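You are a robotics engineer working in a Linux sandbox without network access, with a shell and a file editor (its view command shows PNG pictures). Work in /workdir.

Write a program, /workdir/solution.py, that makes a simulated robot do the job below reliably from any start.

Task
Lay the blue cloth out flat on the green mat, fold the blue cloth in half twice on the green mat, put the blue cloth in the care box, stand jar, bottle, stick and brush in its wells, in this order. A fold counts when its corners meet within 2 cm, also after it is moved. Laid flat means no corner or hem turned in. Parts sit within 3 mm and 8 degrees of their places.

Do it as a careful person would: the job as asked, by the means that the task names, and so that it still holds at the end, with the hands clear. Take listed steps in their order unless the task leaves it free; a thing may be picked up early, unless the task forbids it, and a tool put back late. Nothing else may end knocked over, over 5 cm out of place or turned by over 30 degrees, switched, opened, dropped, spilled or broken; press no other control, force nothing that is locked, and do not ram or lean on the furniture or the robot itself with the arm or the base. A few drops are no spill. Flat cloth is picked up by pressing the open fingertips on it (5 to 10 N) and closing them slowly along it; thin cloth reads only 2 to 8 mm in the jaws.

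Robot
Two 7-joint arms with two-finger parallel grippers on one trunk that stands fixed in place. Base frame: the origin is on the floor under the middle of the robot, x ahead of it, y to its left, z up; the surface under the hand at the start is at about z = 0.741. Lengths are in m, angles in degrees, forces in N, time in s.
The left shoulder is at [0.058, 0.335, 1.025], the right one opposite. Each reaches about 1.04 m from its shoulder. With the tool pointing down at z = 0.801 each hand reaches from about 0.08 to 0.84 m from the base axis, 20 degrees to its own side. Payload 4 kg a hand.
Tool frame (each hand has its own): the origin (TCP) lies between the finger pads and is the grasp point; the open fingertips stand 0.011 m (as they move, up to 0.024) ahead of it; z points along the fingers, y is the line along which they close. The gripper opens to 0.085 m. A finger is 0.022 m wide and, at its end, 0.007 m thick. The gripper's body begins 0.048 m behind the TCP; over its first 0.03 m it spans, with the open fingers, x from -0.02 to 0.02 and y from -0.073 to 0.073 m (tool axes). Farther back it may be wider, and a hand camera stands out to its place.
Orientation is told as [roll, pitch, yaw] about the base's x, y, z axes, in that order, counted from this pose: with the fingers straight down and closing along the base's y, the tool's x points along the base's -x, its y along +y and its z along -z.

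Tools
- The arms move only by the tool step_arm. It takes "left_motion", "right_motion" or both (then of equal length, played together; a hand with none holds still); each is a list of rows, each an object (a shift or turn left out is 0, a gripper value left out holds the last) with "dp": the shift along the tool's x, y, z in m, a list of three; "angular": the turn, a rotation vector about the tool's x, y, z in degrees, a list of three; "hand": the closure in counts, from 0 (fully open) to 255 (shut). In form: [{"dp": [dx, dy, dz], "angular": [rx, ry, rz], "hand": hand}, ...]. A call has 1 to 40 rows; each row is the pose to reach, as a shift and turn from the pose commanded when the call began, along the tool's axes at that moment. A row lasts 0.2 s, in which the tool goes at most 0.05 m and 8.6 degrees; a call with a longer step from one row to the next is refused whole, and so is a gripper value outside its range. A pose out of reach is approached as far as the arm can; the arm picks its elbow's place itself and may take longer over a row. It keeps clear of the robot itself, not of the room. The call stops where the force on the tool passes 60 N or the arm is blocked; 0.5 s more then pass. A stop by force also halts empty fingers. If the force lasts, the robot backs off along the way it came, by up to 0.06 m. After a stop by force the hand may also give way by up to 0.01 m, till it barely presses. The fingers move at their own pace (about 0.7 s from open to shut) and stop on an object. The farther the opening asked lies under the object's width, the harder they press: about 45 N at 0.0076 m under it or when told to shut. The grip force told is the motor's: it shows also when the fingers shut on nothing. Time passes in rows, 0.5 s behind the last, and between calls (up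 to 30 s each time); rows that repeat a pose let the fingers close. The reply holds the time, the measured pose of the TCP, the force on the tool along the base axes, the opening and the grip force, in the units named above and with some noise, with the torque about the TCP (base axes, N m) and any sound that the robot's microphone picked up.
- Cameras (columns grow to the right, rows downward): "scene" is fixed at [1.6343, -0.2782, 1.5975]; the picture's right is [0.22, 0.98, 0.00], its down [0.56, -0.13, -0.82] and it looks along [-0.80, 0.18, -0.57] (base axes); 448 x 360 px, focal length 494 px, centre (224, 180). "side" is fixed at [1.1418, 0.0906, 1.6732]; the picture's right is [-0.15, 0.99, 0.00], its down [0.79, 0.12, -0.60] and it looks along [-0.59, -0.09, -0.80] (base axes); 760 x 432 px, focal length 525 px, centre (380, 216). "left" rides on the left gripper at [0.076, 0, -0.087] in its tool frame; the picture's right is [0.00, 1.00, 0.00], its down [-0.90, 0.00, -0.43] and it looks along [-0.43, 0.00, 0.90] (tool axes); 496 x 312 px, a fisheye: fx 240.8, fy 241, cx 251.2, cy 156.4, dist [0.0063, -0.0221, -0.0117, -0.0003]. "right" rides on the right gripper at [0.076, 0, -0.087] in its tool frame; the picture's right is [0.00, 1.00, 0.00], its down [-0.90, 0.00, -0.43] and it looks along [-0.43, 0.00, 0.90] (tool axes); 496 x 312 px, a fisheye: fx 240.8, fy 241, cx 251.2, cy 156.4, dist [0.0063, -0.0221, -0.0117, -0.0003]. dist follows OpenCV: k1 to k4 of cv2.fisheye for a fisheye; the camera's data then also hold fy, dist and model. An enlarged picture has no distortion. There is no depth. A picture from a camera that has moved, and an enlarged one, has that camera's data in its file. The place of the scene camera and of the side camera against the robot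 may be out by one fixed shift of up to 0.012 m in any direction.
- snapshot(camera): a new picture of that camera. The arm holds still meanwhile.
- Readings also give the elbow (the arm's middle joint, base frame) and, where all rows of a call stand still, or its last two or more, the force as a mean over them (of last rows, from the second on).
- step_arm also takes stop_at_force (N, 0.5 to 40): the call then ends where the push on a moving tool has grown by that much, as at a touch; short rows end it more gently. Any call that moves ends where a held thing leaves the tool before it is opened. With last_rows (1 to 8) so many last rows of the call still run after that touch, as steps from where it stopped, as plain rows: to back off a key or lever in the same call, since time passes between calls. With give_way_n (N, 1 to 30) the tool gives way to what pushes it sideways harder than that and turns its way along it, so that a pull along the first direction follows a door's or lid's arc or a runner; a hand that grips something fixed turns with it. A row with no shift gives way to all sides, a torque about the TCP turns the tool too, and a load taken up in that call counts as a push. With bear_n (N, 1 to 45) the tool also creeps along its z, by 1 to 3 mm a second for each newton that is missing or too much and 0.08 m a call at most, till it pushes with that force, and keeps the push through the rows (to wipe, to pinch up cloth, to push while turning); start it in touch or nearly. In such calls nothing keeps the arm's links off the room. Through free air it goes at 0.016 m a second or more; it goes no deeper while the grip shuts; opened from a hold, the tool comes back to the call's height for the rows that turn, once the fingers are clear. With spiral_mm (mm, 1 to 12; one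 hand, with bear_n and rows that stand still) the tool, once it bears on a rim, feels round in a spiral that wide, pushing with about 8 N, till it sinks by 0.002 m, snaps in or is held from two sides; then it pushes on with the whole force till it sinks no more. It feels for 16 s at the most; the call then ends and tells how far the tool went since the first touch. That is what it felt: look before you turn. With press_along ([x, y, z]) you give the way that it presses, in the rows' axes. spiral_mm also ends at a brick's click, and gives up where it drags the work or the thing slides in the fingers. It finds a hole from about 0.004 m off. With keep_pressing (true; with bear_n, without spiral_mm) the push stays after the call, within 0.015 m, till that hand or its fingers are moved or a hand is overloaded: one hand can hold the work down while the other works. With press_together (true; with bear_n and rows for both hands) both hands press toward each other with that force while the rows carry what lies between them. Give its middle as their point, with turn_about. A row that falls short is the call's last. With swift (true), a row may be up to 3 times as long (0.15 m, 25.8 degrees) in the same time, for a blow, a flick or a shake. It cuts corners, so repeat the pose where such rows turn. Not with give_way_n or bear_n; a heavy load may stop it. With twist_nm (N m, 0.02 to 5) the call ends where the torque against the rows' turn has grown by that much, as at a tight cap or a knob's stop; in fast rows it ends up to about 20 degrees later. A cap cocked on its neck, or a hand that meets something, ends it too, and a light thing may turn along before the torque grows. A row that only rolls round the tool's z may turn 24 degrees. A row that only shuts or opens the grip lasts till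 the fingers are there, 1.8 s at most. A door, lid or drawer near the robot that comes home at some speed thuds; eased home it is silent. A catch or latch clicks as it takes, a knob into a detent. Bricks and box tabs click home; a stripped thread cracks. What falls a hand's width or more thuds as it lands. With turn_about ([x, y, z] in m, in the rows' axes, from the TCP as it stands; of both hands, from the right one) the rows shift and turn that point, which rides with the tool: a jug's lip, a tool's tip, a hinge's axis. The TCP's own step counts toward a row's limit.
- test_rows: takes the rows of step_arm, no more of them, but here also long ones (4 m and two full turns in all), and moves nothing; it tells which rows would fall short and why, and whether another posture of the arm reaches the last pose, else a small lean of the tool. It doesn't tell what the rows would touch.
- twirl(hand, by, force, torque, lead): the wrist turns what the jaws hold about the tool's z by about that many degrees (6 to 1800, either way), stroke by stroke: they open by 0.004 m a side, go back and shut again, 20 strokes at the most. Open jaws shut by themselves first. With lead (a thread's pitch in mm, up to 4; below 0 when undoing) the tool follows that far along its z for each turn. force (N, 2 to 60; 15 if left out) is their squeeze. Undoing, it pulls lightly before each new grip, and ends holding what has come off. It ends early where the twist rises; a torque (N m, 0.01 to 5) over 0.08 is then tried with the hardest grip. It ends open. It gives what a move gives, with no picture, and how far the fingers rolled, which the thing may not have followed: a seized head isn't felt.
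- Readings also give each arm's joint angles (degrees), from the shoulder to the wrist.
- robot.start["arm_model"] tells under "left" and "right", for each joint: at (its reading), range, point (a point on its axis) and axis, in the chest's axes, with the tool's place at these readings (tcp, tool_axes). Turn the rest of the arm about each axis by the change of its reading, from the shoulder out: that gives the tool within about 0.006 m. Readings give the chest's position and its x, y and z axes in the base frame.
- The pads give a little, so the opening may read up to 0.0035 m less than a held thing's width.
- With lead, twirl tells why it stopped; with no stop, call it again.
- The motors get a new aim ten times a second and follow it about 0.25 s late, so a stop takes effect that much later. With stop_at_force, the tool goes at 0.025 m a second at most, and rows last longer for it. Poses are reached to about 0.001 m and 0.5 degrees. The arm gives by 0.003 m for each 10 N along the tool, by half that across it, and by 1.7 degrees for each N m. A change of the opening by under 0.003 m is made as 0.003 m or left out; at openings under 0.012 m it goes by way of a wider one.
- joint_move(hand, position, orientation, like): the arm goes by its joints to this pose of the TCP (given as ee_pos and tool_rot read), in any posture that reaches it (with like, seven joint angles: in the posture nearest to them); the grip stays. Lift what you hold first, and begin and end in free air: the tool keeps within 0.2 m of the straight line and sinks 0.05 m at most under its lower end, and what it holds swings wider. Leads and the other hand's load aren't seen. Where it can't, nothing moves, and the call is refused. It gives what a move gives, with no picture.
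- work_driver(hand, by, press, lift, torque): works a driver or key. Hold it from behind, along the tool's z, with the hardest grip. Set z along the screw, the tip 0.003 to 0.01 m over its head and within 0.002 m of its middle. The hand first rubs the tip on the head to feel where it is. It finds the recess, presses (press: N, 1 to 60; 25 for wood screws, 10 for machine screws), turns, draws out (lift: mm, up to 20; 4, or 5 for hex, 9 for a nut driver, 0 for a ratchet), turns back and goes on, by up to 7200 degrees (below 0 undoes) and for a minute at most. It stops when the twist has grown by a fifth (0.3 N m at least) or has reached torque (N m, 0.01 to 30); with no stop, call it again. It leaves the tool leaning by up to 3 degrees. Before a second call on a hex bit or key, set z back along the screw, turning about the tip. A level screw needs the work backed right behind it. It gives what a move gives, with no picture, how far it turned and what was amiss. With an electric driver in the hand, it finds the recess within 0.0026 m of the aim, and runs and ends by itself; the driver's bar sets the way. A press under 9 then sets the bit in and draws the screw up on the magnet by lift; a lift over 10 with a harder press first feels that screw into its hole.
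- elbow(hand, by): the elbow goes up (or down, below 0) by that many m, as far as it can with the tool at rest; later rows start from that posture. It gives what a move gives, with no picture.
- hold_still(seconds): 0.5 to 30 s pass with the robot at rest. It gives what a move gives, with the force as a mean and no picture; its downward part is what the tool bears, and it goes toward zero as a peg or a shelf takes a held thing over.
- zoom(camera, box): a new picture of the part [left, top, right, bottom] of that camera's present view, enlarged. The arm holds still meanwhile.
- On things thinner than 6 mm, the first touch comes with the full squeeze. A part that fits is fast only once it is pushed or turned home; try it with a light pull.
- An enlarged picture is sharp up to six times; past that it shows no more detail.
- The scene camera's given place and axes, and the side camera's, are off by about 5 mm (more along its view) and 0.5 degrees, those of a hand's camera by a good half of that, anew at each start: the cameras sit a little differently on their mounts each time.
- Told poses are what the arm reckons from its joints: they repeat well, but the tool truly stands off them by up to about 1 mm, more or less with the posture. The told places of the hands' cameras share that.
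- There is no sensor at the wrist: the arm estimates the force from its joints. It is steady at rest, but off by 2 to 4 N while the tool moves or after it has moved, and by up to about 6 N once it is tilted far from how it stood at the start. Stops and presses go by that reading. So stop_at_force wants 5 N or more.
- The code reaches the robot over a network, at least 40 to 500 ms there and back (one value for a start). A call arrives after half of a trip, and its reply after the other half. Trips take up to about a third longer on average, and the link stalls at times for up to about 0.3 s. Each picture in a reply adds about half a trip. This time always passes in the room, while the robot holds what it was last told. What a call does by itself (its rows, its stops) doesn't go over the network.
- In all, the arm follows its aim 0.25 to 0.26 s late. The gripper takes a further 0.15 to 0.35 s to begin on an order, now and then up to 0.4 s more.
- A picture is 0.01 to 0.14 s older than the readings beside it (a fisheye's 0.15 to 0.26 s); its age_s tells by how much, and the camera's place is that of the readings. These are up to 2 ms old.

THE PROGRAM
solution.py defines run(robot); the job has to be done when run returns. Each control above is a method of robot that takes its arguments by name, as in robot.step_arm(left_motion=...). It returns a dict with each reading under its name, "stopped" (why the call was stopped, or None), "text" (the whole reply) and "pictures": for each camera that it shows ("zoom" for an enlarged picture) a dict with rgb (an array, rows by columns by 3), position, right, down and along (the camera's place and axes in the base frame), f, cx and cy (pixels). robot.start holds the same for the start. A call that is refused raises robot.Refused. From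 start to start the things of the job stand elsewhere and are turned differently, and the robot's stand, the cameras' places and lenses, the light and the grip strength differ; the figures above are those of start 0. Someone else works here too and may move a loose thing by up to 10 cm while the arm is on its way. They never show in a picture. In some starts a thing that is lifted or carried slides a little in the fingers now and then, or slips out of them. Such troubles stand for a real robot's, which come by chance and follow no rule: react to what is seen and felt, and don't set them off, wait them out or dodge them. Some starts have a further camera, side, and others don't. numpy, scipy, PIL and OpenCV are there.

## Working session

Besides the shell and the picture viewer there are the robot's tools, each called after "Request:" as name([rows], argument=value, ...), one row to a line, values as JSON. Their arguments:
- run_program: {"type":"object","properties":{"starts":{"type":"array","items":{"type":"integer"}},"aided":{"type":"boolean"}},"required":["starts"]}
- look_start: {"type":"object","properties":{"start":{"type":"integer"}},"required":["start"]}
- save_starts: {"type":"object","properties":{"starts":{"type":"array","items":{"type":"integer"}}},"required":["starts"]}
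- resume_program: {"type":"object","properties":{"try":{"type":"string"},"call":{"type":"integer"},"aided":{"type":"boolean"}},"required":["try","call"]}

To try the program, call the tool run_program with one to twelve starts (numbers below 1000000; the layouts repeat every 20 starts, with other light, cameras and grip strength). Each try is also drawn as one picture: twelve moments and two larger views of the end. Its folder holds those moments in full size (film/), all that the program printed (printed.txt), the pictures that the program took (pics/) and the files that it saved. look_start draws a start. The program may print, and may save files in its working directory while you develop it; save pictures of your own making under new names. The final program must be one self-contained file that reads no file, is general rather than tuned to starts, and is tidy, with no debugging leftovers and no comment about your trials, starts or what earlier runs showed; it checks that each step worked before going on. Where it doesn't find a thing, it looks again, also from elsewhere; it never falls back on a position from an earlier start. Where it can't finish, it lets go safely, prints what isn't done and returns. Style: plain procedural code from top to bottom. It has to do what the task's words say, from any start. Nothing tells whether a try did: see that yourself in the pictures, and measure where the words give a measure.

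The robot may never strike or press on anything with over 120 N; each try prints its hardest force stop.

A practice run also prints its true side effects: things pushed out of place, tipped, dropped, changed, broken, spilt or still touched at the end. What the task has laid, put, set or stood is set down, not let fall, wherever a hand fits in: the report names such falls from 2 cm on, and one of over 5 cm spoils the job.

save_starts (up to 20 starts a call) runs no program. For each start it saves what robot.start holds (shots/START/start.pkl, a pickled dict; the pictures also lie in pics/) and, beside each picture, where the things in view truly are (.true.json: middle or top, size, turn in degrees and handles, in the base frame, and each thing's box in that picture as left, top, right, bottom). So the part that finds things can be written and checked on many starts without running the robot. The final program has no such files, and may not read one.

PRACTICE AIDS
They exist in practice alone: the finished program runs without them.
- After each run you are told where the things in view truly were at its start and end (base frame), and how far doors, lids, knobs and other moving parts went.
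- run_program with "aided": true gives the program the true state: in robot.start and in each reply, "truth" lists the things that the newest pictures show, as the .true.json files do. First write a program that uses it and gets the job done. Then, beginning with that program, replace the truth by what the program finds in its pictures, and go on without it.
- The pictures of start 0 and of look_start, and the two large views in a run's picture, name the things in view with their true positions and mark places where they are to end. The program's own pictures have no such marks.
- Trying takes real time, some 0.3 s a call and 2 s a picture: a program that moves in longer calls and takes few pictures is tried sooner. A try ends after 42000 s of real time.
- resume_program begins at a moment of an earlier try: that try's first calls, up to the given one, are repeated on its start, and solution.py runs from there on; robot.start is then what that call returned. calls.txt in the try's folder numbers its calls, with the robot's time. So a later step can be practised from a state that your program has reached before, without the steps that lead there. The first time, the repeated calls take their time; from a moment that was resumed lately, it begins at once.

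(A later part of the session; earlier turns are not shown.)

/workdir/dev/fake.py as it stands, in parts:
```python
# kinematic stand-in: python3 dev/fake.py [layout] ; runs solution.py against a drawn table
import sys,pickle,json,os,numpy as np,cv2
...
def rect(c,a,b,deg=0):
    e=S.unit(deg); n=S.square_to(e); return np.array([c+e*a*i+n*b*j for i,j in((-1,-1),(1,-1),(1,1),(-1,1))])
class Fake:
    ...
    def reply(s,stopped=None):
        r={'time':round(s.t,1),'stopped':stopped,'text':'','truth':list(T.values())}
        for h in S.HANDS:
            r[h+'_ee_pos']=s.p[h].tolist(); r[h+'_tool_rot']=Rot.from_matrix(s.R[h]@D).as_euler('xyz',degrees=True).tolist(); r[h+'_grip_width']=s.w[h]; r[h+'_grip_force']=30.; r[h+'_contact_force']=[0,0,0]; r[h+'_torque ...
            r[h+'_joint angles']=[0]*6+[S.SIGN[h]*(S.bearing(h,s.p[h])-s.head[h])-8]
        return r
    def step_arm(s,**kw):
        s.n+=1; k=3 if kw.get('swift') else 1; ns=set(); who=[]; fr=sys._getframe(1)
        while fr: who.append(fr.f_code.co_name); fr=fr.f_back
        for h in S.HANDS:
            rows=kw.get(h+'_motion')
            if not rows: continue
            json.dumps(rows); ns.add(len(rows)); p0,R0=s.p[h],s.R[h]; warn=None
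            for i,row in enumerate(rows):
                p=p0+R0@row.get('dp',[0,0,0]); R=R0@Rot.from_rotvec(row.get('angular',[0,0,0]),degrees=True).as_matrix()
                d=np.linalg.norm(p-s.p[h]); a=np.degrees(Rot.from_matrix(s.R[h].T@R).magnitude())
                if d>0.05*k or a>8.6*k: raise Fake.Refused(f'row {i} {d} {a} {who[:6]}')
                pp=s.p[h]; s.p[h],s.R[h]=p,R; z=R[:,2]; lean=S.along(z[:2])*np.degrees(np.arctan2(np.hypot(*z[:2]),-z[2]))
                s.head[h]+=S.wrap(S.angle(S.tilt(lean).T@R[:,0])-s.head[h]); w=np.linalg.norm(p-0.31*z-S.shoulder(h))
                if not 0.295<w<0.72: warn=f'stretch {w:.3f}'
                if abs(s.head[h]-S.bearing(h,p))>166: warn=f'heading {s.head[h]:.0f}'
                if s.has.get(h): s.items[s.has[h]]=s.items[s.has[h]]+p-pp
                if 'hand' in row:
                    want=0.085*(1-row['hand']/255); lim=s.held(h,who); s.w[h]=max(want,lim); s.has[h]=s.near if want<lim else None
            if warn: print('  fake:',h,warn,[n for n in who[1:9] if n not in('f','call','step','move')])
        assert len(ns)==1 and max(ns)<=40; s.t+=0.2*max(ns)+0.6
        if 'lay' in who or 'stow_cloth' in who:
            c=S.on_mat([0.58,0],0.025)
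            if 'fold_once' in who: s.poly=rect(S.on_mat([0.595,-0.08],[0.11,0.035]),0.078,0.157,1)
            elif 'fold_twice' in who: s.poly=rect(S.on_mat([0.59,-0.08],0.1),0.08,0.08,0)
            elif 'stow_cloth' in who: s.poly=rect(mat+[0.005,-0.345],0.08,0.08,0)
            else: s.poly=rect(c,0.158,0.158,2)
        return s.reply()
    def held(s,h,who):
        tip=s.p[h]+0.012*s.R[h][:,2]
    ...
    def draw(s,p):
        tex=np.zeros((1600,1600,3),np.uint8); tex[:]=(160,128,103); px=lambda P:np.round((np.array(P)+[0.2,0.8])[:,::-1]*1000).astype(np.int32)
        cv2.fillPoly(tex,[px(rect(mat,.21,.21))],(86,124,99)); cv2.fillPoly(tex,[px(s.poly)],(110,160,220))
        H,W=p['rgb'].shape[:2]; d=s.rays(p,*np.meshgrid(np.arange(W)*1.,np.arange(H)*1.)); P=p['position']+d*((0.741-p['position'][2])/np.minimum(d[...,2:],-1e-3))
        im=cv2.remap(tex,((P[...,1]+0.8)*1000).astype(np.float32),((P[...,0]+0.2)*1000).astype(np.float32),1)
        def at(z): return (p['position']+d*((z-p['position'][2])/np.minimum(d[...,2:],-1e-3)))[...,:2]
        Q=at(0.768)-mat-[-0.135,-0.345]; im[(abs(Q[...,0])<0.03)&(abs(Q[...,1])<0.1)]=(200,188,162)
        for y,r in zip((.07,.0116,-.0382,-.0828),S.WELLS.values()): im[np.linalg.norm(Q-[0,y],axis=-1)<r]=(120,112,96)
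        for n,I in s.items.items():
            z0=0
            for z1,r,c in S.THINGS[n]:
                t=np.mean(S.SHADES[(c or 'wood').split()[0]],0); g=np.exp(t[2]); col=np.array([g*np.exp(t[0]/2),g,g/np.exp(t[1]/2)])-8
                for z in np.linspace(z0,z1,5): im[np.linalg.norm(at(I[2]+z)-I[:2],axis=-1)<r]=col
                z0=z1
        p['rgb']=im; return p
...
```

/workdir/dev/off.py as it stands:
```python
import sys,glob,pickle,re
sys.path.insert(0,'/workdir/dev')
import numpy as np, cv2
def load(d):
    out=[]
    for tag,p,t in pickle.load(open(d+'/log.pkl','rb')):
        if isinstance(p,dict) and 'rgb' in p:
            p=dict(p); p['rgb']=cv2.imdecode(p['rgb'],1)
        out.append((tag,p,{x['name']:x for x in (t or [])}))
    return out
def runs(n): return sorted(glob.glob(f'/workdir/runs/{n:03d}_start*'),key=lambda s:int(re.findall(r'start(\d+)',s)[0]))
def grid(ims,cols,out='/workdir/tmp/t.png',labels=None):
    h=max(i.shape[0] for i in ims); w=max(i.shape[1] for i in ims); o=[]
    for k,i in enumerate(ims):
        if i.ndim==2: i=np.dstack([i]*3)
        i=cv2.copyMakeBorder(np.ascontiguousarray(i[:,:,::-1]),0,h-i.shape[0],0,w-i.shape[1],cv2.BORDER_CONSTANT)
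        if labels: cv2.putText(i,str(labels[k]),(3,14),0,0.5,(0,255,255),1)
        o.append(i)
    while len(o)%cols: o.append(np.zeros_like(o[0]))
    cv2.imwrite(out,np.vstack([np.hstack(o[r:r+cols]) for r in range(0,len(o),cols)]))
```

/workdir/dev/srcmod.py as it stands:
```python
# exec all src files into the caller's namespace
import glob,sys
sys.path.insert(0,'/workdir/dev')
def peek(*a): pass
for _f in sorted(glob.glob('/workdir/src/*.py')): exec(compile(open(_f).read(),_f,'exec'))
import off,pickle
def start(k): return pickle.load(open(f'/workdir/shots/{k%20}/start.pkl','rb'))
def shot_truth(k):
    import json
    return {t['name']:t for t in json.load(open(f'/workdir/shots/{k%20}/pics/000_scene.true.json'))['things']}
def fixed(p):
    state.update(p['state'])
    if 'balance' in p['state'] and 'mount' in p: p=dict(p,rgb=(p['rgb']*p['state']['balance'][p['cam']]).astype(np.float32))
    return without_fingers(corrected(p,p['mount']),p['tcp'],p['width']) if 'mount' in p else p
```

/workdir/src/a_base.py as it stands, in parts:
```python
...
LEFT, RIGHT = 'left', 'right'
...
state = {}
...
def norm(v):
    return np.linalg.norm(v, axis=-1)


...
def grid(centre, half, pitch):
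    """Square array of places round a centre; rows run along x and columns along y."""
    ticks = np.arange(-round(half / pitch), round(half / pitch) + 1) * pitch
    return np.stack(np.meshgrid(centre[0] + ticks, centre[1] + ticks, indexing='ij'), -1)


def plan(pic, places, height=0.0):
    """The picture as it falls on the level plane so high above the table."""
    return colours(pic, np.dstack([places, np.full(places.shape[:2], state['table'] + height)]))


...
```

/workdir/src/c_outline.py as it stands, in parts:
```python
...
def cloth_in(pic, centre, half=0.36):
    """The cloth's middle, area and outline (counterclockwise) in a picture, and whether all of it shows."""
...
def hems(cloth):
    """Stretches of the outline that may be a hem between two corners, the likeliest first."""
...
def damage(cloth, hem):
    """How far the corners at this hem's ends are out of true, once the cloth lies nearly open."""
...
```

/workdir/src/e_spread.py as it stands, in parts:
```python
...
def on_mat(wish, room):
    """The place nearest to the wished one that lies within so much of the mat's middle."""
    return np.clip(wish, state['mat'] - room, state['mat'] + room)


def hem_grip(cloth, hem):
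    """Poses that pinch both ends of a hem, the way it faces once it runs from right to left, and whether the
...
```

```bash
cd /workdir; python3 - <<'E'
s=open('dev/fake.py').read()
i=s.index("        if 'lay' in who or"); j=s.index("        return s.reply()\n    def held")
s=s[:i]+'''        c=S.on_mat([0.58,0],0.02)
        if 'haul' in who and 'slide' in who: s.poly=S.on_mat([0.5,0],0.02)+np.array([[-0.08,-0.16],[0.22,-0.07],[0.12,0.22],[-0.1,0.15],[-0.13,0.05]])
        if 'stretch_out' in who and 'slide' in who: s.poly=rect(c,0.158,0.158,2)
        if 'lay' in who or 'stow_cloth' in who:
            if 'fold_once' in who: s.poly=rect(S.on_mat([0.52,-0.1],[0.105,0.035]),0.078,0.157,1)
            elif 'fold_twice' in who: s.poly=rect(S.on_mat([0.6,0],[0.045,0.04]),0.08,0.08,45)
            elif 'stow_cloth' in who: s.poly=rect(mat+[0.005,-0.345],0.08,0.08,0)
            else: s.poly=rect(c,0.158,0.158,2); s.poly[K%4]+=(c-s.poly[K%4])*[0.25,0.02]
'''+s[j:]
s=s.replace("cv2.fillPoly(tex,[px(s.poly)],(110,160,220))","cv2.fillPoly(tex,[px(s.poly)],(110,160,220)) if not(p['position'][2]<0.93 and s.w['right']<0.01) else None")
open('dev/fake.py','w').write(s)
E
for k in 10 8 1 7; do rm -f tmp/notes.txt; python3 dev/fake.py $k | cut -c1-250; cut -c1-170 tmp/notes.txt | grep -v -E "pinch|taut"; done
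cat > tmp/v6.py <<'E'
import sys,re; sys.path.insert(0,'/workdir/dev')
from srcmod import *
ims=[];lab=[]
for d in off.runs(27):
    s=d.split('start')[-1]
    for i,(tag,p,T) in enumerate(off.load(d)):
        if 'spread_cloth/look' in tag and 0.3<T['blue cloth']['lies_open']<0.9 and (s!='1' or i<12):
            q=fixed(p); c0=np.array(T['blue cloth']['centre'][:2]); c=cloth_in(q,c0); W=230; h=0.25
            im=plan(q,grid(c0,h,2*h/W)).clip(0,255).astype(np.uint8).copy(); px=lambda P:(int((P[1]-c0[1]+h)/(2*h/W)),int((P[0]-c0[0]+h)/(2*h/W)))
            ranked = sorted(hems(c)[:6], key=lambda hem: 8 * damage(c, hem[1]) - hem[0]); G=[(k,hem_grip(c,hm)) for k,(_,hm) in enumerate(ranked)]; G=[g for g in G if g[1]]
            for P in T['blue cloth']['own_corners']: cv2.circle(im,px(P),2,(255,0,0),-1)
            if G: cv2.line(im,px(G[0][1][0][LEFT]),px(G[0][1][0][RIGHT]),(255,255,255) if G[0][1][2] else (255,255,0),1)
            ims.append(im); lab.append(f"{s} #{i} {G[0][0] if G else None} {norm(c['middle']-state['mat']):.2f}")
off.grid(ims,8,labels=lab)
E
python3 tmp/v6.py
```

```text
[(77.9, (0.28, [99, 265, 112, 168, 58, 196])), (True, [99, 265, 112, 168, 58, 196]), (True, [99, 265, 112, 168, 58, 196]), (True, [99, 265, 112, 168, 58, 196])] (0.238, 154.7)
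calls 76 time 158
11.1 cloth (0.28, [99, 265, 112, 168, 58, 196]) sides [293, 193, 49, 120] gaps [6, 37, 2, 2] slack 281
11.1 haul
28.5 cloth (0.28, [99, 265, 112, 168, 58, 196]) sides [307, 283, 303, 314] gaps [3, 2, 43, 3] slack 64
28.5 hem [0.7977, 0.0956] [0.885, -0.1189] 1.0 neat False turn False 0
58.1 cloth (0.28, [99, 265, 112, 168, 58, 196]) sides [316, 277, 316, 316] gaps [3, 3, 3, 3] slack 41
58.1 stretch 6 14 [0.8016, 0.0794] [0.5309, -0.0335] 0.0389
77.9 cloth (0.28, [99, 265, 112, 168, 58, 196]) sides [316, 316, 316, 316] gaps [3, 2, 3, 3] slack 5
98.5 cloth (0.28, [99, 265, 112, 168, 58, 196]) sides [315, 156, 314, 157] gaps [4, 4, 3, 3] slack 158
98.5 ledge [0.6829, -0.0989] [0.6676, -0.0992, 0.7409, 1.0641, -9.9983, -0.1857]
110.5 under 0.0
124.9 cloth (0.28, [99, 265, 112, 168, 58, 196]) sides [161, 161, 161, 161] gaps [2, 2, 3, 3] slack 215
136.1 refined 12 [-0.0001, 0.0001, -0.0001, 0.0, 0.0002, -0.0, -0.0001, 0.0] 0.1083 [-0.135, -0.275, -0.1349, -0.3334, -0.1349, -0.3833, -0.1349, -0.428]
148.7 stow 0.002 False
157.9 cloth (0.28, [99, 265, 112, 168, 58, 196]) sides [159, 159, 159, 159] gaps [3, 3, 3, 3] slack 219
[(77.5, (0.29, [104, 245, 129, 162, 69, 215])), (True, [104, 245, 129, 162, 69, 215]), (True, [104, 245, 129, 162, 69, 215]), (True, [104, 245, 129, 162, 69, 215])] (0.263, 153.5)
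calls 76 time 157
11.3 cloth (0.29, [104, 245, 129, 162, 69, 215]) sides [284, 346, 12, 181] gaps [3, 59, 42, 36] slack 310
11.3 haul
28.5 cloth (0.29, [104, 245, 129, 162, 69, 215]) sides [307, 283, 303, 314] gaps [2, 2, 43, 3] slack 64
28.5 hem [0.5892, 0.0637] [0.6783, -0.1989] 1.0 neat True turn False 0
57.1 cloth (0.29, [104, 245, 129, 162, 69, 215]) sides [315, 317, 316, 278] gaps [3, 2, 4, 2] slack 42
57.1 stretch 2 18 [0.6889, -0.1778] [0.4166, -0.288] 0.04
77.5 cloth (0.29, [104, 245, 129, 162, 69, 215]) sides [316, 317, 316, 317] gaps [3, 3, 3, 3] slack 6
98.5 cloth (0.29, [104, 245, 129, 162, 69, 215]) sides [314, 156, 314, 156] gaps [3, 3, 3, 3] slack 159
98.5 ledge [0.598, -0.1141] [0.5825, -0.1144, 0.7418, 0.9868, -13.9979, -0.2411]
110.5 under 0.0
124.7 cloth (0.29, [104, 245, 129, 162, 69, 215]) sides [161, 160, 161, 160] gaps [2, 3, 2, 3] slack 216
135.9 refined 12 [-0.0003, 0.0002, 0.0001, 0.0009, 0.0003, -0.0001, 0.0001, -0.0] 0.1301 [-0.1349, -0.2751, -0.1349, -0.3334, -0.1348, -0.3832, -0.1348, -0.4277]
147.5 stow 0.002 False
156.7 cloth (0.29, [104, 245, 129, 162, 69, 215]) sides [159, 159, 159, 159] gaps [3, 3, 3, 3] slack 219
[(51.3, (0.26, [101, 245, 123, 154, 70, 202])), (True, [101, 245, 123, 154, 70, 202]), (True, [101, 245, 123, 154, 70, 202]), (True, [101, 245, 123, 154, 70, 202])] (0.164, 125.5)
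calls 63 time 129
13.1 cloth (0.26, [101, 245, 123, 154, 70, 202]) sides [180, 271, 334, 6] gaps [36, 3, 47, 39] slack 314
13.1 haul
31.9 cloth (0.26, [101, 245, 123, 154, 70, 202]) sides [308, 283, 303, 314] gaps [3, 3, 42, 3] slack 65
31.9 stretch 6 12 [0.7099, 0.2477] [0.482, 0.1554] 0.0641
31.9 stretch 12 0 [0.482, 0.1554] [0.8081, -0.0396] 0.0585
51.3 cloth (0.26, [101, 245, 123, 154, 70, 202]) sides [316, 316, 316, 316] gaps [3, 3, 2, 3] slack 6
72.1 cloth (0.26, [101, 245, 123, 154, 70, 202]) sides [316, 156, 314, 157] gaps [3, 3, 3, 4] slack 156
72.1 ledge [0.598, 0.0163] [0.5826, 0.0161, 0.7416, 1.0, -13.9979, -0.2443]
83.7 under 0.0
97.7 cloth (0.26, [101, 245, 123, 154, 70, 202]) sides [161, 160, 161, 160] gaps [2, 3, 2, 3] slack 216
108.5 refined 12 [-0.0005, -0.0, 0.0001, -0.0003, 0.0006, 0.0, 0.0001, -0.0] 0.1226 [-0.135, -0.275, -0.135, -0.3334, -0.135, -0.3831, -0.135, -0.4277]
119.5 stow 0.002 False
128.7 cloth (0.26, [101, 245, 123, 154, 70, 202]) sides [159, 159, 159, 159] gaps [3, 3, 3, 3] slack 219
  fake: left heading 172 ['travel', 'survey_mat', 'run', '<module>']
[(48.6, (0.24, [87, 248, 117, 173, 50, 191])), (True, [87, 248, 117, 173, 50, 191]), (True, [87, 248, 117, 173, 50, 191]), (True, [87, 248, 117, 173, 50, 191])] (0.214, 124.8)
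calls 62 time 128
11.8 cloth (0.24, [87, 248, 117, 173, 50, 191]) sides [286, 264, 71, 154] gaps [3, 58, 3, 41] slack 293
11.8 haul
29.0 cloth (0.24, [87, 248, 117, 173, 50, 191]) sides [307, 283, 303, 314] gaps [2, 2, 43, 3] slack 65
29.0 stretch 6 12 [0.7094, 0.1875] [0.4821, 0.0947] 0.0645
29.0 stretch 12 0 [0.4821, 0.0947] [0.8089, -0.0997] 0.0581
48.6 cloth (0.24, [87, 248, 117, 173, 50, 191]) sides [316, 317, 316, 316] gaps [3, 3, 3, 4] slack 7
69.6 cloth (0.24, [87, 248, 117, 173, 50, 191]) sides [314, 156, 315, 157] gaps [3, 3, 3, 3] slack 159
69.6 ledge [0.598, -0.084] [0.5825, -0.0843, 0.7417, 1.053, -13.9976, -0.2573]
81.4 under 0.0
95.8 cloth (0.24, [87, 248, 117, 173, 50, 191]) sides [161, 160, 161, 160] gaps [2, 3, 2, 3] slack 216
107.0 refined 12 [-0.0006, 0.0, -0.0, 0.0003, 0.0011, -0.0, -0.0, 0.0] 0.1196 [-0.1349, -0.2749, -0.1349, -0.3334, -0.1349, -0.3832, -0.1349, -0.4278]
118.8 stow 0.002 False
128.0 cloth (0.24, [87, 248, 117, 173, 50, 191]) sides [159, 159, 159, 159] gaps [3, 3, 3, 3] slack 219
```

View /workdir/tmp/t.png

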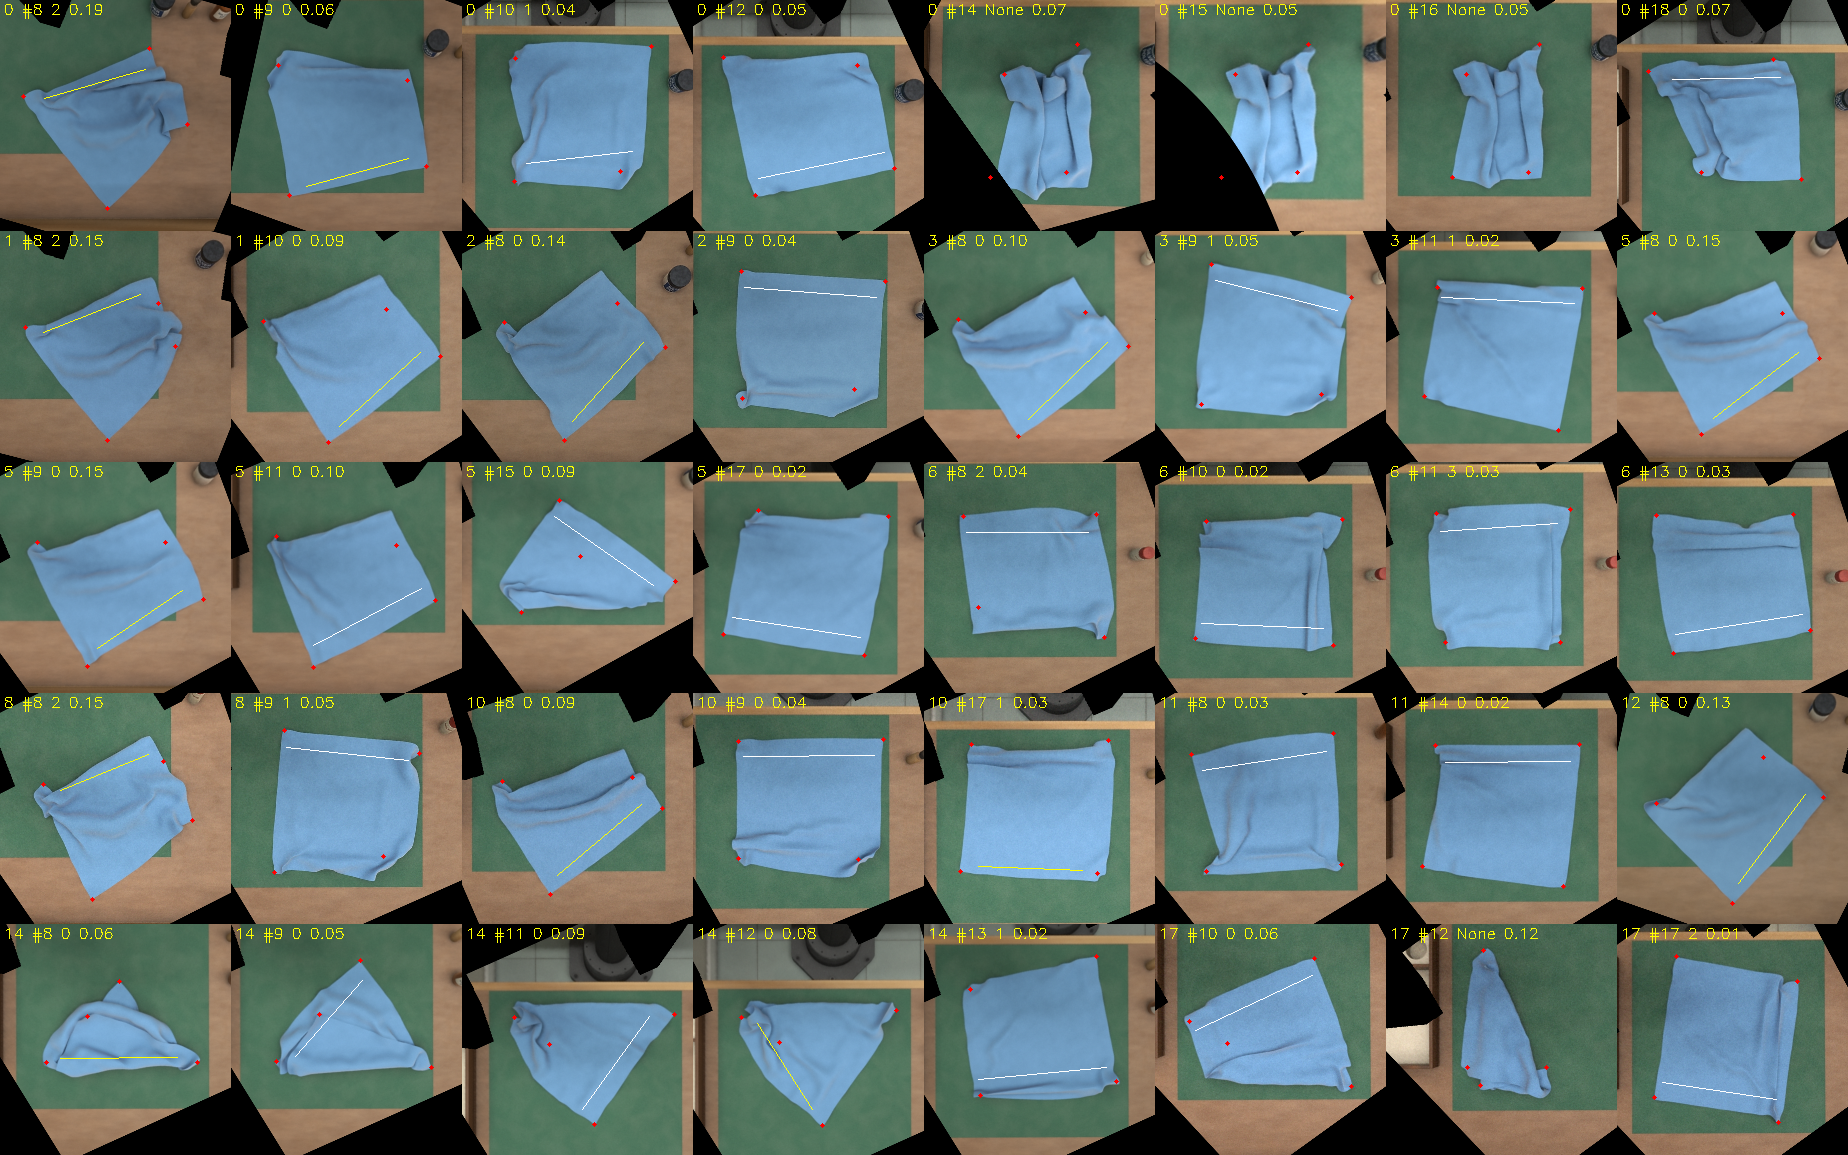

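Request:
run_program(starts=[0,1,2,3,5,6,8,10,11,12,14,17], aided=true)

```text
start 0: the program ran to its end; ended at 278 s after 128 calls; force stops 1, the hardest at 60 N; side effects: none; picture: runs/028_start0/film.png
truly, at the start (base frame, m): blue cloth middle [0.78, 0.292, 0.759], its own corners [[0.661, 0.288, 0.741], [0.763, 0.268, 0.741], [0.91, 0.366, 0.741], [0.758, 0.218, 0.741]], 27% lying open; green mat top [0.61, 0.0, 0.741], turned -90.0 degrees; care box top [0.615, -0.345, 0.746], turned -90.0 degrees; polish jar middle [0.505, 0.228, 0.764], turned 25.0 degrees; dip bottle middle [0.521, 0.35, 0.777], turned 100.0 degrees; rouge stick middle [0.405, 0.465, 0.769], turned -119.0 degrees; dusting brush middle [0.518, 0.285, 0.777], turned -69.0 degrees; walnut care box middle [0.58, -0.345, 0.755], turned -90.0 degrees
truly, at the end (base frame, m): blue cloth middle [0.618, -0.124, 0.752], its own corners [[0.683, -0.131, 0.749], [0.771, -0.077, 0.742], [0.715, -0.122, 0.742], [0.441, -0.136, 0.742]], 40% lying open; green mat top [0.61, 0.0, 0.741], turned -90.0 degrees; care box top [0.615, -0.345, 0.746], turned -90.0 degrees; polish jar middle [0.505, 0.228, 0.764], turned 25.0 degrees; dip bottle middle [0.521, 0.35, 0.777], turned 100.0 degrees; rouge stick middle [0.405, 0.465, 0.769], turned -119.0 degrees; dusting brush middle [0.518, 0.285, 0.777], turned -69.0 degrees; walnut care box middle [0.58, -0.345, 0.755], turned -90.0 degrees
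  ! 133.4 pinch/lift stopped in row 2 (right hand): the held thing left the tool; the comma 
  ! 173.7 smooth/stretch_out stopped in row 5 (right hand): the force on the tool passed its limit  
  ! 276.9 let_go/lift stopped in row 3 (left hand): the held thing left the tool; the comman 
cloth_part 278.2 the cloth could not be laid flat
[] (0.228, 37.5)

start 1: the program ran to its end; ended at 142 s after 79 calls; force stops 0; side effects: none; picture: runs/028_start1/film.png
truly, at the start (base frame, m): blue cloth middle [0.753, 0.34, 0.758], its own corners [[0.637, 0.357, 0.741], [0.737, 0.341, 0.741], [0.877, 0.406, 0.741], [0.726, 0.272, 0.741]], 26% lying open; green mat top [0.61, 0.05, 0.741], turned -90.0 degrees; care box top [0.615, -0.295, 0.746], turned -90.0 degrees; polish jar middle [0.519, 0.359, 0.763], turned 53.0 degrees; dip bottle middle [0.66, 0.492, 0.777], turned -113.0 degrees; rouge stick middle [0.456, 0.497, 0.769], turned 116.0 degrees; dusting brush middle [0.512, 0.42, 0.777], turned 12.0 degrees; walnut care box middle [0.58, -0.295, 0.755], turned -90.0 degrees
truly, at the end (base frame, m): blue cloth middle [0.75, 0.338, 0.756], its own corners [[0.637, 0.358, 0.741], [0.737, 0.341, 0.741], [0.878, 0.404, 0.741], [0.708, 0.264, 0.741]], 28% lying open; green mat top [0.61, 0.05, 0.741], turned -90.0 degrees; care box top [0.615, -0.295, 0.746], turned -90.0 degrees; polish jar middle [0.519, 0.359, 0.763], turned 53.0 degrees; dip bottle middle [0.66, 0.492, 0.777], turned -113.0 degrees; rouge stick middle [0.456, 0.497, 0.769], turned 116.0 degrees; dusting brush middle [0.512, 0.42, 0.777], turned 12.0 degrees; walnut care box middle [0.58, -0.295, 0.755], turned -90.0 degrees
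cloth_part 141.6 the cloth could not be laid flat
[] (0.179, 62.6)

start 2: the program ran to its end; ended at 310 s after 166 calls; force stops 0; side effects: care cloth on the floor; picture: runs/028_start2/film.png
truly, at the start (base frame, m): blue cloth middle [0.689, 0.198, 0.759], its own corners [[0.575, 0.231, 0.741], [0.663, 0.201, 0.74], [0.843, 0.229, 0.741], [0.653, 0.122, 0.741]], 28% lying open; green mat top [0.56, -0.1, 0.741], turned -90.0 degrees; care box top [0.565, -0.445, 0.746], turned -90.0 degrees; polish jar middle [0.515, 0.188, 0.763], turned 91.0 degrees; dip bottle middle [0.401, 0.339, 0.777], turned 24.0 degrees; rouge stick middle [0.5, 0.245, 0.769], turned 130.0 degrees; dusting brush middle [0.446, 0.227, 0.777], turned -143.0 degrees
truly, at the end (base frame, m): blue cloth middle [0.061, 0.431, 0.009], its own corners [[0.14, 0.577, 0.001], [0.07, 0.323, 0.001], [0.139, 0.438, 0.012], [0.14, 0.316, 0.001]], 31% lying open; green mat top [0.56, -0.1, 0.741], turned -90.0 degrees; care box top [0.565, -0.445, 0.746], turned -90.0 degrees; polish jar middle [0.515, 0.188, 0.763], turned 91.0 degrees; dip bottle middle [0.401, 0.339, 0.777], turned 24.0 degrees; rouge stick middle [0.5, 0.245, 0.769], turned 130.0 degrees; dusting brush middle [0.446, 0.227, 0.777], turned -143.0 degrees
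  ! 265.5 stretch_out/land None ['row 10 (row 10: the arm would meet the other arm; short by 0.052 m and 5.0 degrees)']
cloth_part 309.7 the cloth was not found
[] (0.245, 267.7)

start 3: the program ran to its end; ended at 260 s after 116 calls; force stops 0; side effects: none; picture: runs/028_start3/film.png
truly, at the start (base frame, m): blue cloth middle [0.662, 0.196, 0.76], its own corners [[0.535, 0.237, 0.743], [0.641, 0.211, 0.741], [0.783, 0.225, 0.741], [0.626, 0.105, 0.742]], 28% lying open; green mat top [0.56, -0.05, 0.741], turned -90.0 degrees; care box top [0.565, -0.395, 0.746], turned -90.0 degrees; polish jar middle [0.419, 0.383, 0.763], turned 174.0 degrees; dip bottle middle [0.533, 0.378, 0.777], turned 17.0 degrees; rouge stick middle [0.445, 0.229, 0.769], turned 25.0 degrees; dusting brush middle [0.377, 0.237, 0.777], turned -53.0 degrees; walnut care box middle [0.53, -0.395, 0.755], turned -90.0 degrees
truly, at the end (base frame, m): blue cloth middle [0.552, -0.046, 0.745], its own corners [[0.729, 0.081, 0.752], [0.667, -0.219, 0.742], [0.42, -0.186, 0.742], [0.423, 0.126, 0.744]], 88% lying open; green mat top [0.56, -0.05, 0.741], turned -90.0 degrees; care box top [0.565, -0.395, 0.746], turned -90.0 degrees; polish jar middle [0.419, 0.383, 0.763], turned 174.0 degrees; dip bottle middle [0.533, 0.378, 0.777], turned 17.0 degrees; rouge stick middle [0.445, 0.229, 0.769], turned 25.0 degrees; dusting brush middle [0.377, 0.237, 0.777], turned -53.0 degrees; walnut care box middle [0.53, -0.395, 0.755], turned -90.0 degrees
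cloth_part 259.6 the cloth could not be laid flat
[] (0.267, 164.0)

start 5: the program ran to its end; ended at 231 s after 105 calls; force stops 0; side effects: none; picture: runs/028_start5/film.png
truly, at the start (base frame, m): blue cloth middle [0.675, 0.167, 0.761], its own corners [[0.562, 0.206, 0.741], [0.654, 0.179, 0.74], [0.805, 0.167, 0.741], [0.638, 0.085, 0.742]], 28% lying open; green mat top [0.51, -0.1, 0.741], turned -90.0 degrees; care box top [0.515, -0.445, 0.746], turned -90.0 degrees; polish jar middle [0.404, 0.166, 0.763], turned -88.0 degrees; dip bottle middle [0.346, 0.23, 0.777], turned 8.0 degrees; rouge stick middle [0.535, 0.307, 0.769], turned 68.0 degrees; dusting brush middle [0.335, 0.286, 0.777], turned -109.0 degrees; walnut care box middle [0.48, -0.445, 0.755], turned -90.0 degrees
truly, at the end (base frame, m): blue cloth middle [0.505, -0.413, 0.753], its own corners [[0.525, -0.305, 0.78], [0.597, -0.364, 0.748], [0.604, -0.361, 0.747], [0.518, -0.317, 0.749]], 31% lying open; green mat top [0.51, -0.1, 0.741], turned -90.0 degrees; care box top [0.515, -0.445, 0.746], turned -90.0 degrees; polish jar middle [0.404, 0.166, 0.763], turned -88.0 degrees; dip bottle middle [0.346, 0.23, 0.777], turned 8.0 degrees; rouge stick middle [0.535, 0.307, 0.769], turned 68.0 degrees; dusting brush middle [0.335, 0.286, 0.777], turned -109.0 degrees; walnut care box middle [0.48, -0.445, 0.755], turned -90.0 degrees
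[(121.7, (1.0, [313, 448, 316, 313, 441, 315])), (True, [8, 320, 317, 313, 310, 4]), (True, [75, 91, 27, 18, 64, 77]), (True, [98, 102, 34, 8, 92, 97])] (0.206, 183.3)

start 6: the program ran to its end; ended at 302 s after 121 calls; force stops 0; side effects: none; picture: runs/028_start6/film.png
truly, at the start (base frame, m): blue cloth middle [0.674, 0.183, 0.755], its own corners [[0.549, 0.17, 0.743], [0.65, 0.178, 0.741], [0.818, 0.254, 0.741], [0.642, 0.12, 0.741]], 27% lying open; green mat top [0.56, -0.1, 0.741], turned -90.0 degrees; care box top [0.565, -0.445, 0.746], turned -90.0 degrees; polish jar middle [0.378, 0.197, 0.763], turned -167.0 degrees; dip bottle middle [0.388, 0.259, 0.777], turned -66.0 degrees; rouge stick middle [0.548, 0.151, 0.769], turned 75.0 degrees; dusting brush middle [0.593, 0.341, 0.777], turned 109.0 degrees; walnut care box middle [0.53, -0.445, 0.755], turned -90.0 degrees
truly, at the end (base frame, m): blue cloth middle [0.564, -0.423, 0.749], its own corners [[0.635, -0.346, 0.768], [0.631, -0.357, 0.752], [0.635, -0.357, 0.747], [0.632, -0.346, 0.766]], 27% lying open; green mat top [0.56, -0.1, 0.741], turned -90.0 degrees; care box top [0.565, -0.445, 0.746], turned -90.0 degrees; polish jar middle [0.378, 0.197, 0.763], turned -167.0 degrees; dip bottle middle [0.388, 0.259, 0.777], turned -66.0 degrees; rouge stick middle [0.548, 0.151, 0.769], turned 75.0 degrees; dusting brush middle [0.593, 0.341, 0.777], turned 109.0 degrees; walnut care box middle [0.53, -0.445, 0.755], turned -90.0 degrees
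[(140.9, (0.98, [311, 443, 318, 309, 439, 310])), (True, [10, 317, 319, 308, 310, 7]), (True, [20, 26, 4, 7, 18, 23]), (True, [20, 24, 4, 6, 18, 22])] (0.212, 247.5)

start 8: the program ran to its end; ended at 206 s after 103 calls; force stops 0; side effects: care cloth is still touched; picture: runs/028_start8/film.png
truly, at the start (base frame, m): blue cloth middle [0.659, 0.123, 0.759], its own corners [[0.548, 0.148, 0.741], [0.644, 0.109, 0.741], [0.791, 0.177, 0.741], [0.623, 0.043, 0.742]], 29% lying open; green mat top [0.51, -0.15, 0.741], turned -90.0 degrees; care box top [0.515, -0.495, 0.746], turned -90.0 degrees; polish jar middle [0.332, 0.242, 0.763], turned 135.0 degrees; dip bottle middle [0.407, 0.249, 0.777], turned -65.0 degrees; rouge stick middle [0.376, 0.109, 0.769], turned 44.0 degrees; dusting brush middle [0.351, 0.154, 0.777], turned -10.0 degrees; walnut care box middle [0.48, -0.495, 0.755], turned -90.0 degrees
truly, at the end (base frame, m): blue cloth middle [0.48, -0.029, 0.758], its own corners [[0.321, 0.032, 0.748], [0.415, -0.005, 0.745], [0.638, -0.029, 0.82], [0.51, -0.098, 0.744]], 30% lying open; green mat top [0.51, -0.15, 0.741], turned -90.0 degrees; care box top [0.515, -0.495, 0.746], turned -90.0 degrees; polish jar middle [0.332, 0.242, 0.763], turned 135.0 degrees; dip bottle middle [0.407, 0.249, 0.777], turned -65.0 degrees; rouge stick middle [0.376, 0.109, 0.769], turned 44.0 degrees; dusting brush middle [0.351, 0.154, 0.777], turned -10.0 degrees
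cloth_part 206.2 the cloth could not be laid flat
[] (0.304, 64.8)

start 10: the program ran to its end; ended at 254 s after 115 calls; force stops 1, the hardest at 60 N; side effects: none; picture: runs/028_start10/film.png
truly, at the start (base frame, m): blue cloth middle [0.833, 0.165, 0.76], its own corners [[0.727, 0.224, 0.741], [0.81, 0.17, 0.741], [0.972, 0.124, 0.741], [0.776, 0.123, 0.741]], 28% lying open; green mat top [0.71, -0.1, 0.741], turned -90.0 degrees; care box top [0.715, -0.445, 0.746], turned -90.0 degrees; polish jar middle [0.667, 0.325, 0.763], turned 136.0 degrees; dip bottle middle [0.539, 0.364, 0.777], turned -157.0 degrees; rouge stick middle [0.6, 0.279, 0.769], turned -126.0 degrees; dusting brush middle [0.598, 0.155, 0.777], turned 33.0 degrees; walnut care box middle [0.68, -0.445, 0.755], turned -90.0 degrees
truly, at the end (base frame, m): blue cloth middle [0.773, 0.034, 0.745], its own corners [[0.91, 0.194, 0.741], [0.909, -0.043, 0.742], [0.606, -0.11, 0.742], [0.818, 0.034, 0.743]], 64% lying open; green mat top [0.71, -0.1, 0.741], turned -90.0 degrees; care box top [0.715, -0.445, 0.746], turned -90.0 degrees; polish jar middle [0.667, 0.325, 0.763], turned 136.0 degrees; dip bottle middle [0.539, 0.364, 0.777], turned -157.0 degrees; rouge stick middle [0.6, 0.279, 0.769], turned -126.0 degrees; dusting brush middle [0.598, 0.155, 0.777], turned 33.0 degrees; walnut care box middle [0.68, -0.445, 0.755], turned -90.0 degrees
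  ! 55.0 pinch/lift stopped in row 2 (left hand): the held thing left the tool; the comman 
  ! 195.5 smooth/stretch_out stopped in row 7 (right hand): the force on the tool passed its limit  
  ! 202.0 stretch_out/lift stopped in row 4 (left hand): the arm was blocked; the commanded pose  
  ! 247.3 pinch/lift stopped in row 2 (left hand): the held thing left the tool; the comman 
cloth_part 253.6 the cloth could not be laid flat
[] (0.326, 210.0)

start 11: the program ran to its end; ended at 216 s after 109 calls; force stops 0; side effects: none; picture: runs/028_start11/film.png
truly, at the start (base frame, m): blue cloth middle [0.699, 0.183, 0.76], its own corners [[0.586, 0.22, 0.741], [0.677, 0.184, 0.741], [0.845, 0.2, 0.741], [0.656, 0.139, 0.743]], 25% lying open; green mat top [0.56, -0.05, 0.741], turned -90.0 degrees; care box top [0.565, -0.395, 0.746], turned -90.0 degrees; polish jar middle [0.408, 0.33, 0.763], turned 129.0 degrees; dip bottle middle [0.427, 0.212, 0.777], turned 164.0 degrees; rouge stick middle [0.569, 0.233, 0.769], turned -92.0 degrees; dusting brush middle [0.404, 0.267, 0.777], turned 176.0 degrees; walnut care box middle [0.53, -0.395, 0.755], turned -90.0 degrees
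truly, at the end (base frame, m): blue cloth middle [0.566, -0.027, 0.745], its own corners [[0.418, 0.129, 0.742], [0.691, 0.12, 0.742], [0.675, -0.189, 0.743], [0.423, -0.153, 0.742]], 85% lying open; green mat top [0.56, -0.05, 0.741], turned -90.0 degrees; care box top [0.565, -0.395, 0.746], turned -90.0 degrees; polish jar middle [0.408, 0.33, 0.763], turned 129.0 degrees; dip bottle middle [0.427, 0.212, 0.777], turned 164.0 degrees; rouge stick middle [0.569, 0.233, 0.769], turned -92.0 degrees; dusting brush middle [0.404, 0.267, 0.777], turned 176.0 degrees; walnut care box middle [0.53, -0.395, 0.755], turned -90.0 degrees
cloth_part 216.2 the cloth could not be laid flat
[] (0.285, 19.7)

start 12: the program ran to its end; ended at 270 s after 120 calls; force stops 0; side effects: none; picture: runs/028_start12/film.png
truly, at the start (base frame, m): blue cloth middle [0.713, 0.323, 0.759], its own corners [[0.598, 0.373, 0.741], [0.691, 0.337, 0.74], [0.861, 0.322, 0.741], [0.672, 0.295, 0.741]], 27% lying open; green mat top [0.61, 0.0, 0.741], turned -90.0 degrees; care box top [0.615, -0.345, 0.746], turned -90.0 degrees; polish jar middle [0.488, 0.265, 0.763], turned -58.0 degrees; dip bottle middle [0.478, 0.441, 0.777], turned 162.0 degrees; rouge stick middle [0.429, 0.347, 0.769], turned -129.0 degrees; dusting brush middle [0.505, 0.332, 0.777], turned -176.0 degrees; walnut care box middle [0.58, -0.345, 0.755], turned -90.0 degrees
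truly, at the end (base frame, m): blue cloth middle [0.483, -0.018, 0.747], its own corners [[0.497, 0.139, 0.742], [0.571, -0.026, 0.747], [0.46, -0.195, 0.742], [0.592, -0.042, 0.754]], 38% lying open; green mat top [0.61, 0.0, 0.741], turned -90.0 degrees; care box top [0.615, -0.345, 0.746], turned -90.0 degrees; polish jar middle [0.488, 0.265, 0.763], turned -58.0 degrees; dip bottle middle [0.478, 0.441, 0.777], turned 162.0 degrees; rouge stick middle [0.429, 0.347, 0.769], turned -129.0 degrees; dusting brush middle [0.505, 0.332, 0.777], turned -176.0 degrees; walnut care box middle [0.58, -0.345, 0.755], turned -90.0 degrees
  ! 166.0 shake_out/swing stopped in row 38 (left hand): the held thing left the tool; the comma 
cloth_part 270.1 the cloth could not be laid flat
[] (0.21, 78.7)

start 14: the program ran to its end; ended at 268 s after 135 calls; force stops 0; side effects: none; picture: runs/028_start14/film.png
truly, at the start (base frame, m): blue cloth middle [0.784, 0.129, 0.759], its own corners [[0.684, 0.187, 0.741], [0.757, 0.134, 0.741], [0.944, 0.111, 0.741], [0.74, 0.118, 0.755]], 24% lying open; green mat top [0.66, -0.1, 0.741], turned -90.0 degrees; care box top [0.665, -0.445, 0.746], turned -90.0 degrees; polish jar middle [0.49, 0.242, 0.763], turned -56.0 degrees; dip bottle middle [0.589, 0.166, 0.777], turned 71.0 degrees; rouge stick middle [0.728, 0.282, 0.769], turned 176.0 degrees; dusting brush middle [0.498, 0.157, 0.777], turned 17.0 degrees; walnut care box middle [0.63, -0.445, 0.755], turned -90.0 degrees
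truly, at the end (base frame, m): blue cloth middle [0.661, -0.085, 0.746], its own corners [[0.524, -0.221, 0.76], [0.553, 0.042, 0.742], [0.827, 0.043, 0.742], [0.767, -0.244, 0.742]], 81% lying open; green mat top [0.66, -0.1, 0.741], turned -90.0 degrees; care box top [0.665, -0.445, 0.746], turned -90.0 degrees; polish jar middle [0.49, 0.242, 0.763], turned -56.0 degrees; dip bottle middle [0.543, 0.281, 0.755], turned 22.0 degrees; rouge stick middle [0.728, 0.282, 0.769], turned 176.0 degrees; dusting brush middle [0.498, 0.157, 0.777], turned 17.0 degrees; walnut care box middle [0.63, -0.445, 0.755], turned -90.0 degrees
  ! 136.8 stretch_out/lift stopped in row 4 (left hand): the arm was blocked; the commanded pose  
  ! 211.3 knead/bear stopped in row 4 (right hand): the held thing left the tool; the comma 
  ! 245.7 knead/bear stopped in row 3 (right hand): the held thing left the tool; the comma 
cloth_part 267.5 the cloth could not be laid flat
[] (0.312, 1.7)

start 17: the program ran to its end; ended at 219 s after 105 calls; force stops 0; side effects: none; picture: runs/028_start17/film.png
truly, at the start (base frame, m): blue cloth middle [0.613, 0.265, 0.759], its own corners [[0.501, 0.291, 0.741], [0.598, 0.26, 0.741], [0.76, 0.239, 0.741], [0.581, 0.205, 0.742]], 25% lying open; green mat top [0.51, 0.0, 0.741], turned -90.0 degrees; care box top [0.515, -0.345, 0.746], turned -90.0 degrees; polish jar middle [0.437, 0.299, 0.763], turned 124.0 degrees; dip bottle middle [0.368, 0.442, 0.777], turned 24.0 degrees; rouge stick middle [0.33, 0.316, 0.769], turned -4.0 degrees; dusting brush middle [0.459, 0.394, 0.777], turned 49.0 degrees; walnut care box middle [0.48, -0.345, 0.755], turned -90.0 degrees
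truly, at the end (base frame, m): blue cloth middle [0.514, -0.303, 0.758], its own corners [[0.555, -0.208, 0.742], [0.614, -0.285, 0.763], [0.615, -0.287, 0.775], [0.485, -0.179, 0.742]], 34% lying open; green mat top [0.51, 0.0, 0.741], turned -90.0 degrees; care box top [0.515, -0.345, 0.746], turned -90.0 degrees; polish jar middle [0.437, 0.299, 0.763], turned 124.0 degrees; dip bottle middle [0.368, 0.442, 0.777], turned 24.0 degrees; rouge stick middle [0.33, 0.316, 0.769], turned -4.0 degrees; dusting brush middle [0.459, 0.394, 0.777], turned 49.0 degrees; walnut care box middle [0.48, -0.345, 0.755], turned -90.0 degrees
[(114.9, (0.99, [302, 442, 314, 316, 440, 314])), (True, [6, 318, 309, 312, 303, 12]), (True, [101, 108, 73, 8, 170, 177]), (True, [99, 105, 76, 12, 168, 172])] (0.152, 173.2)
```

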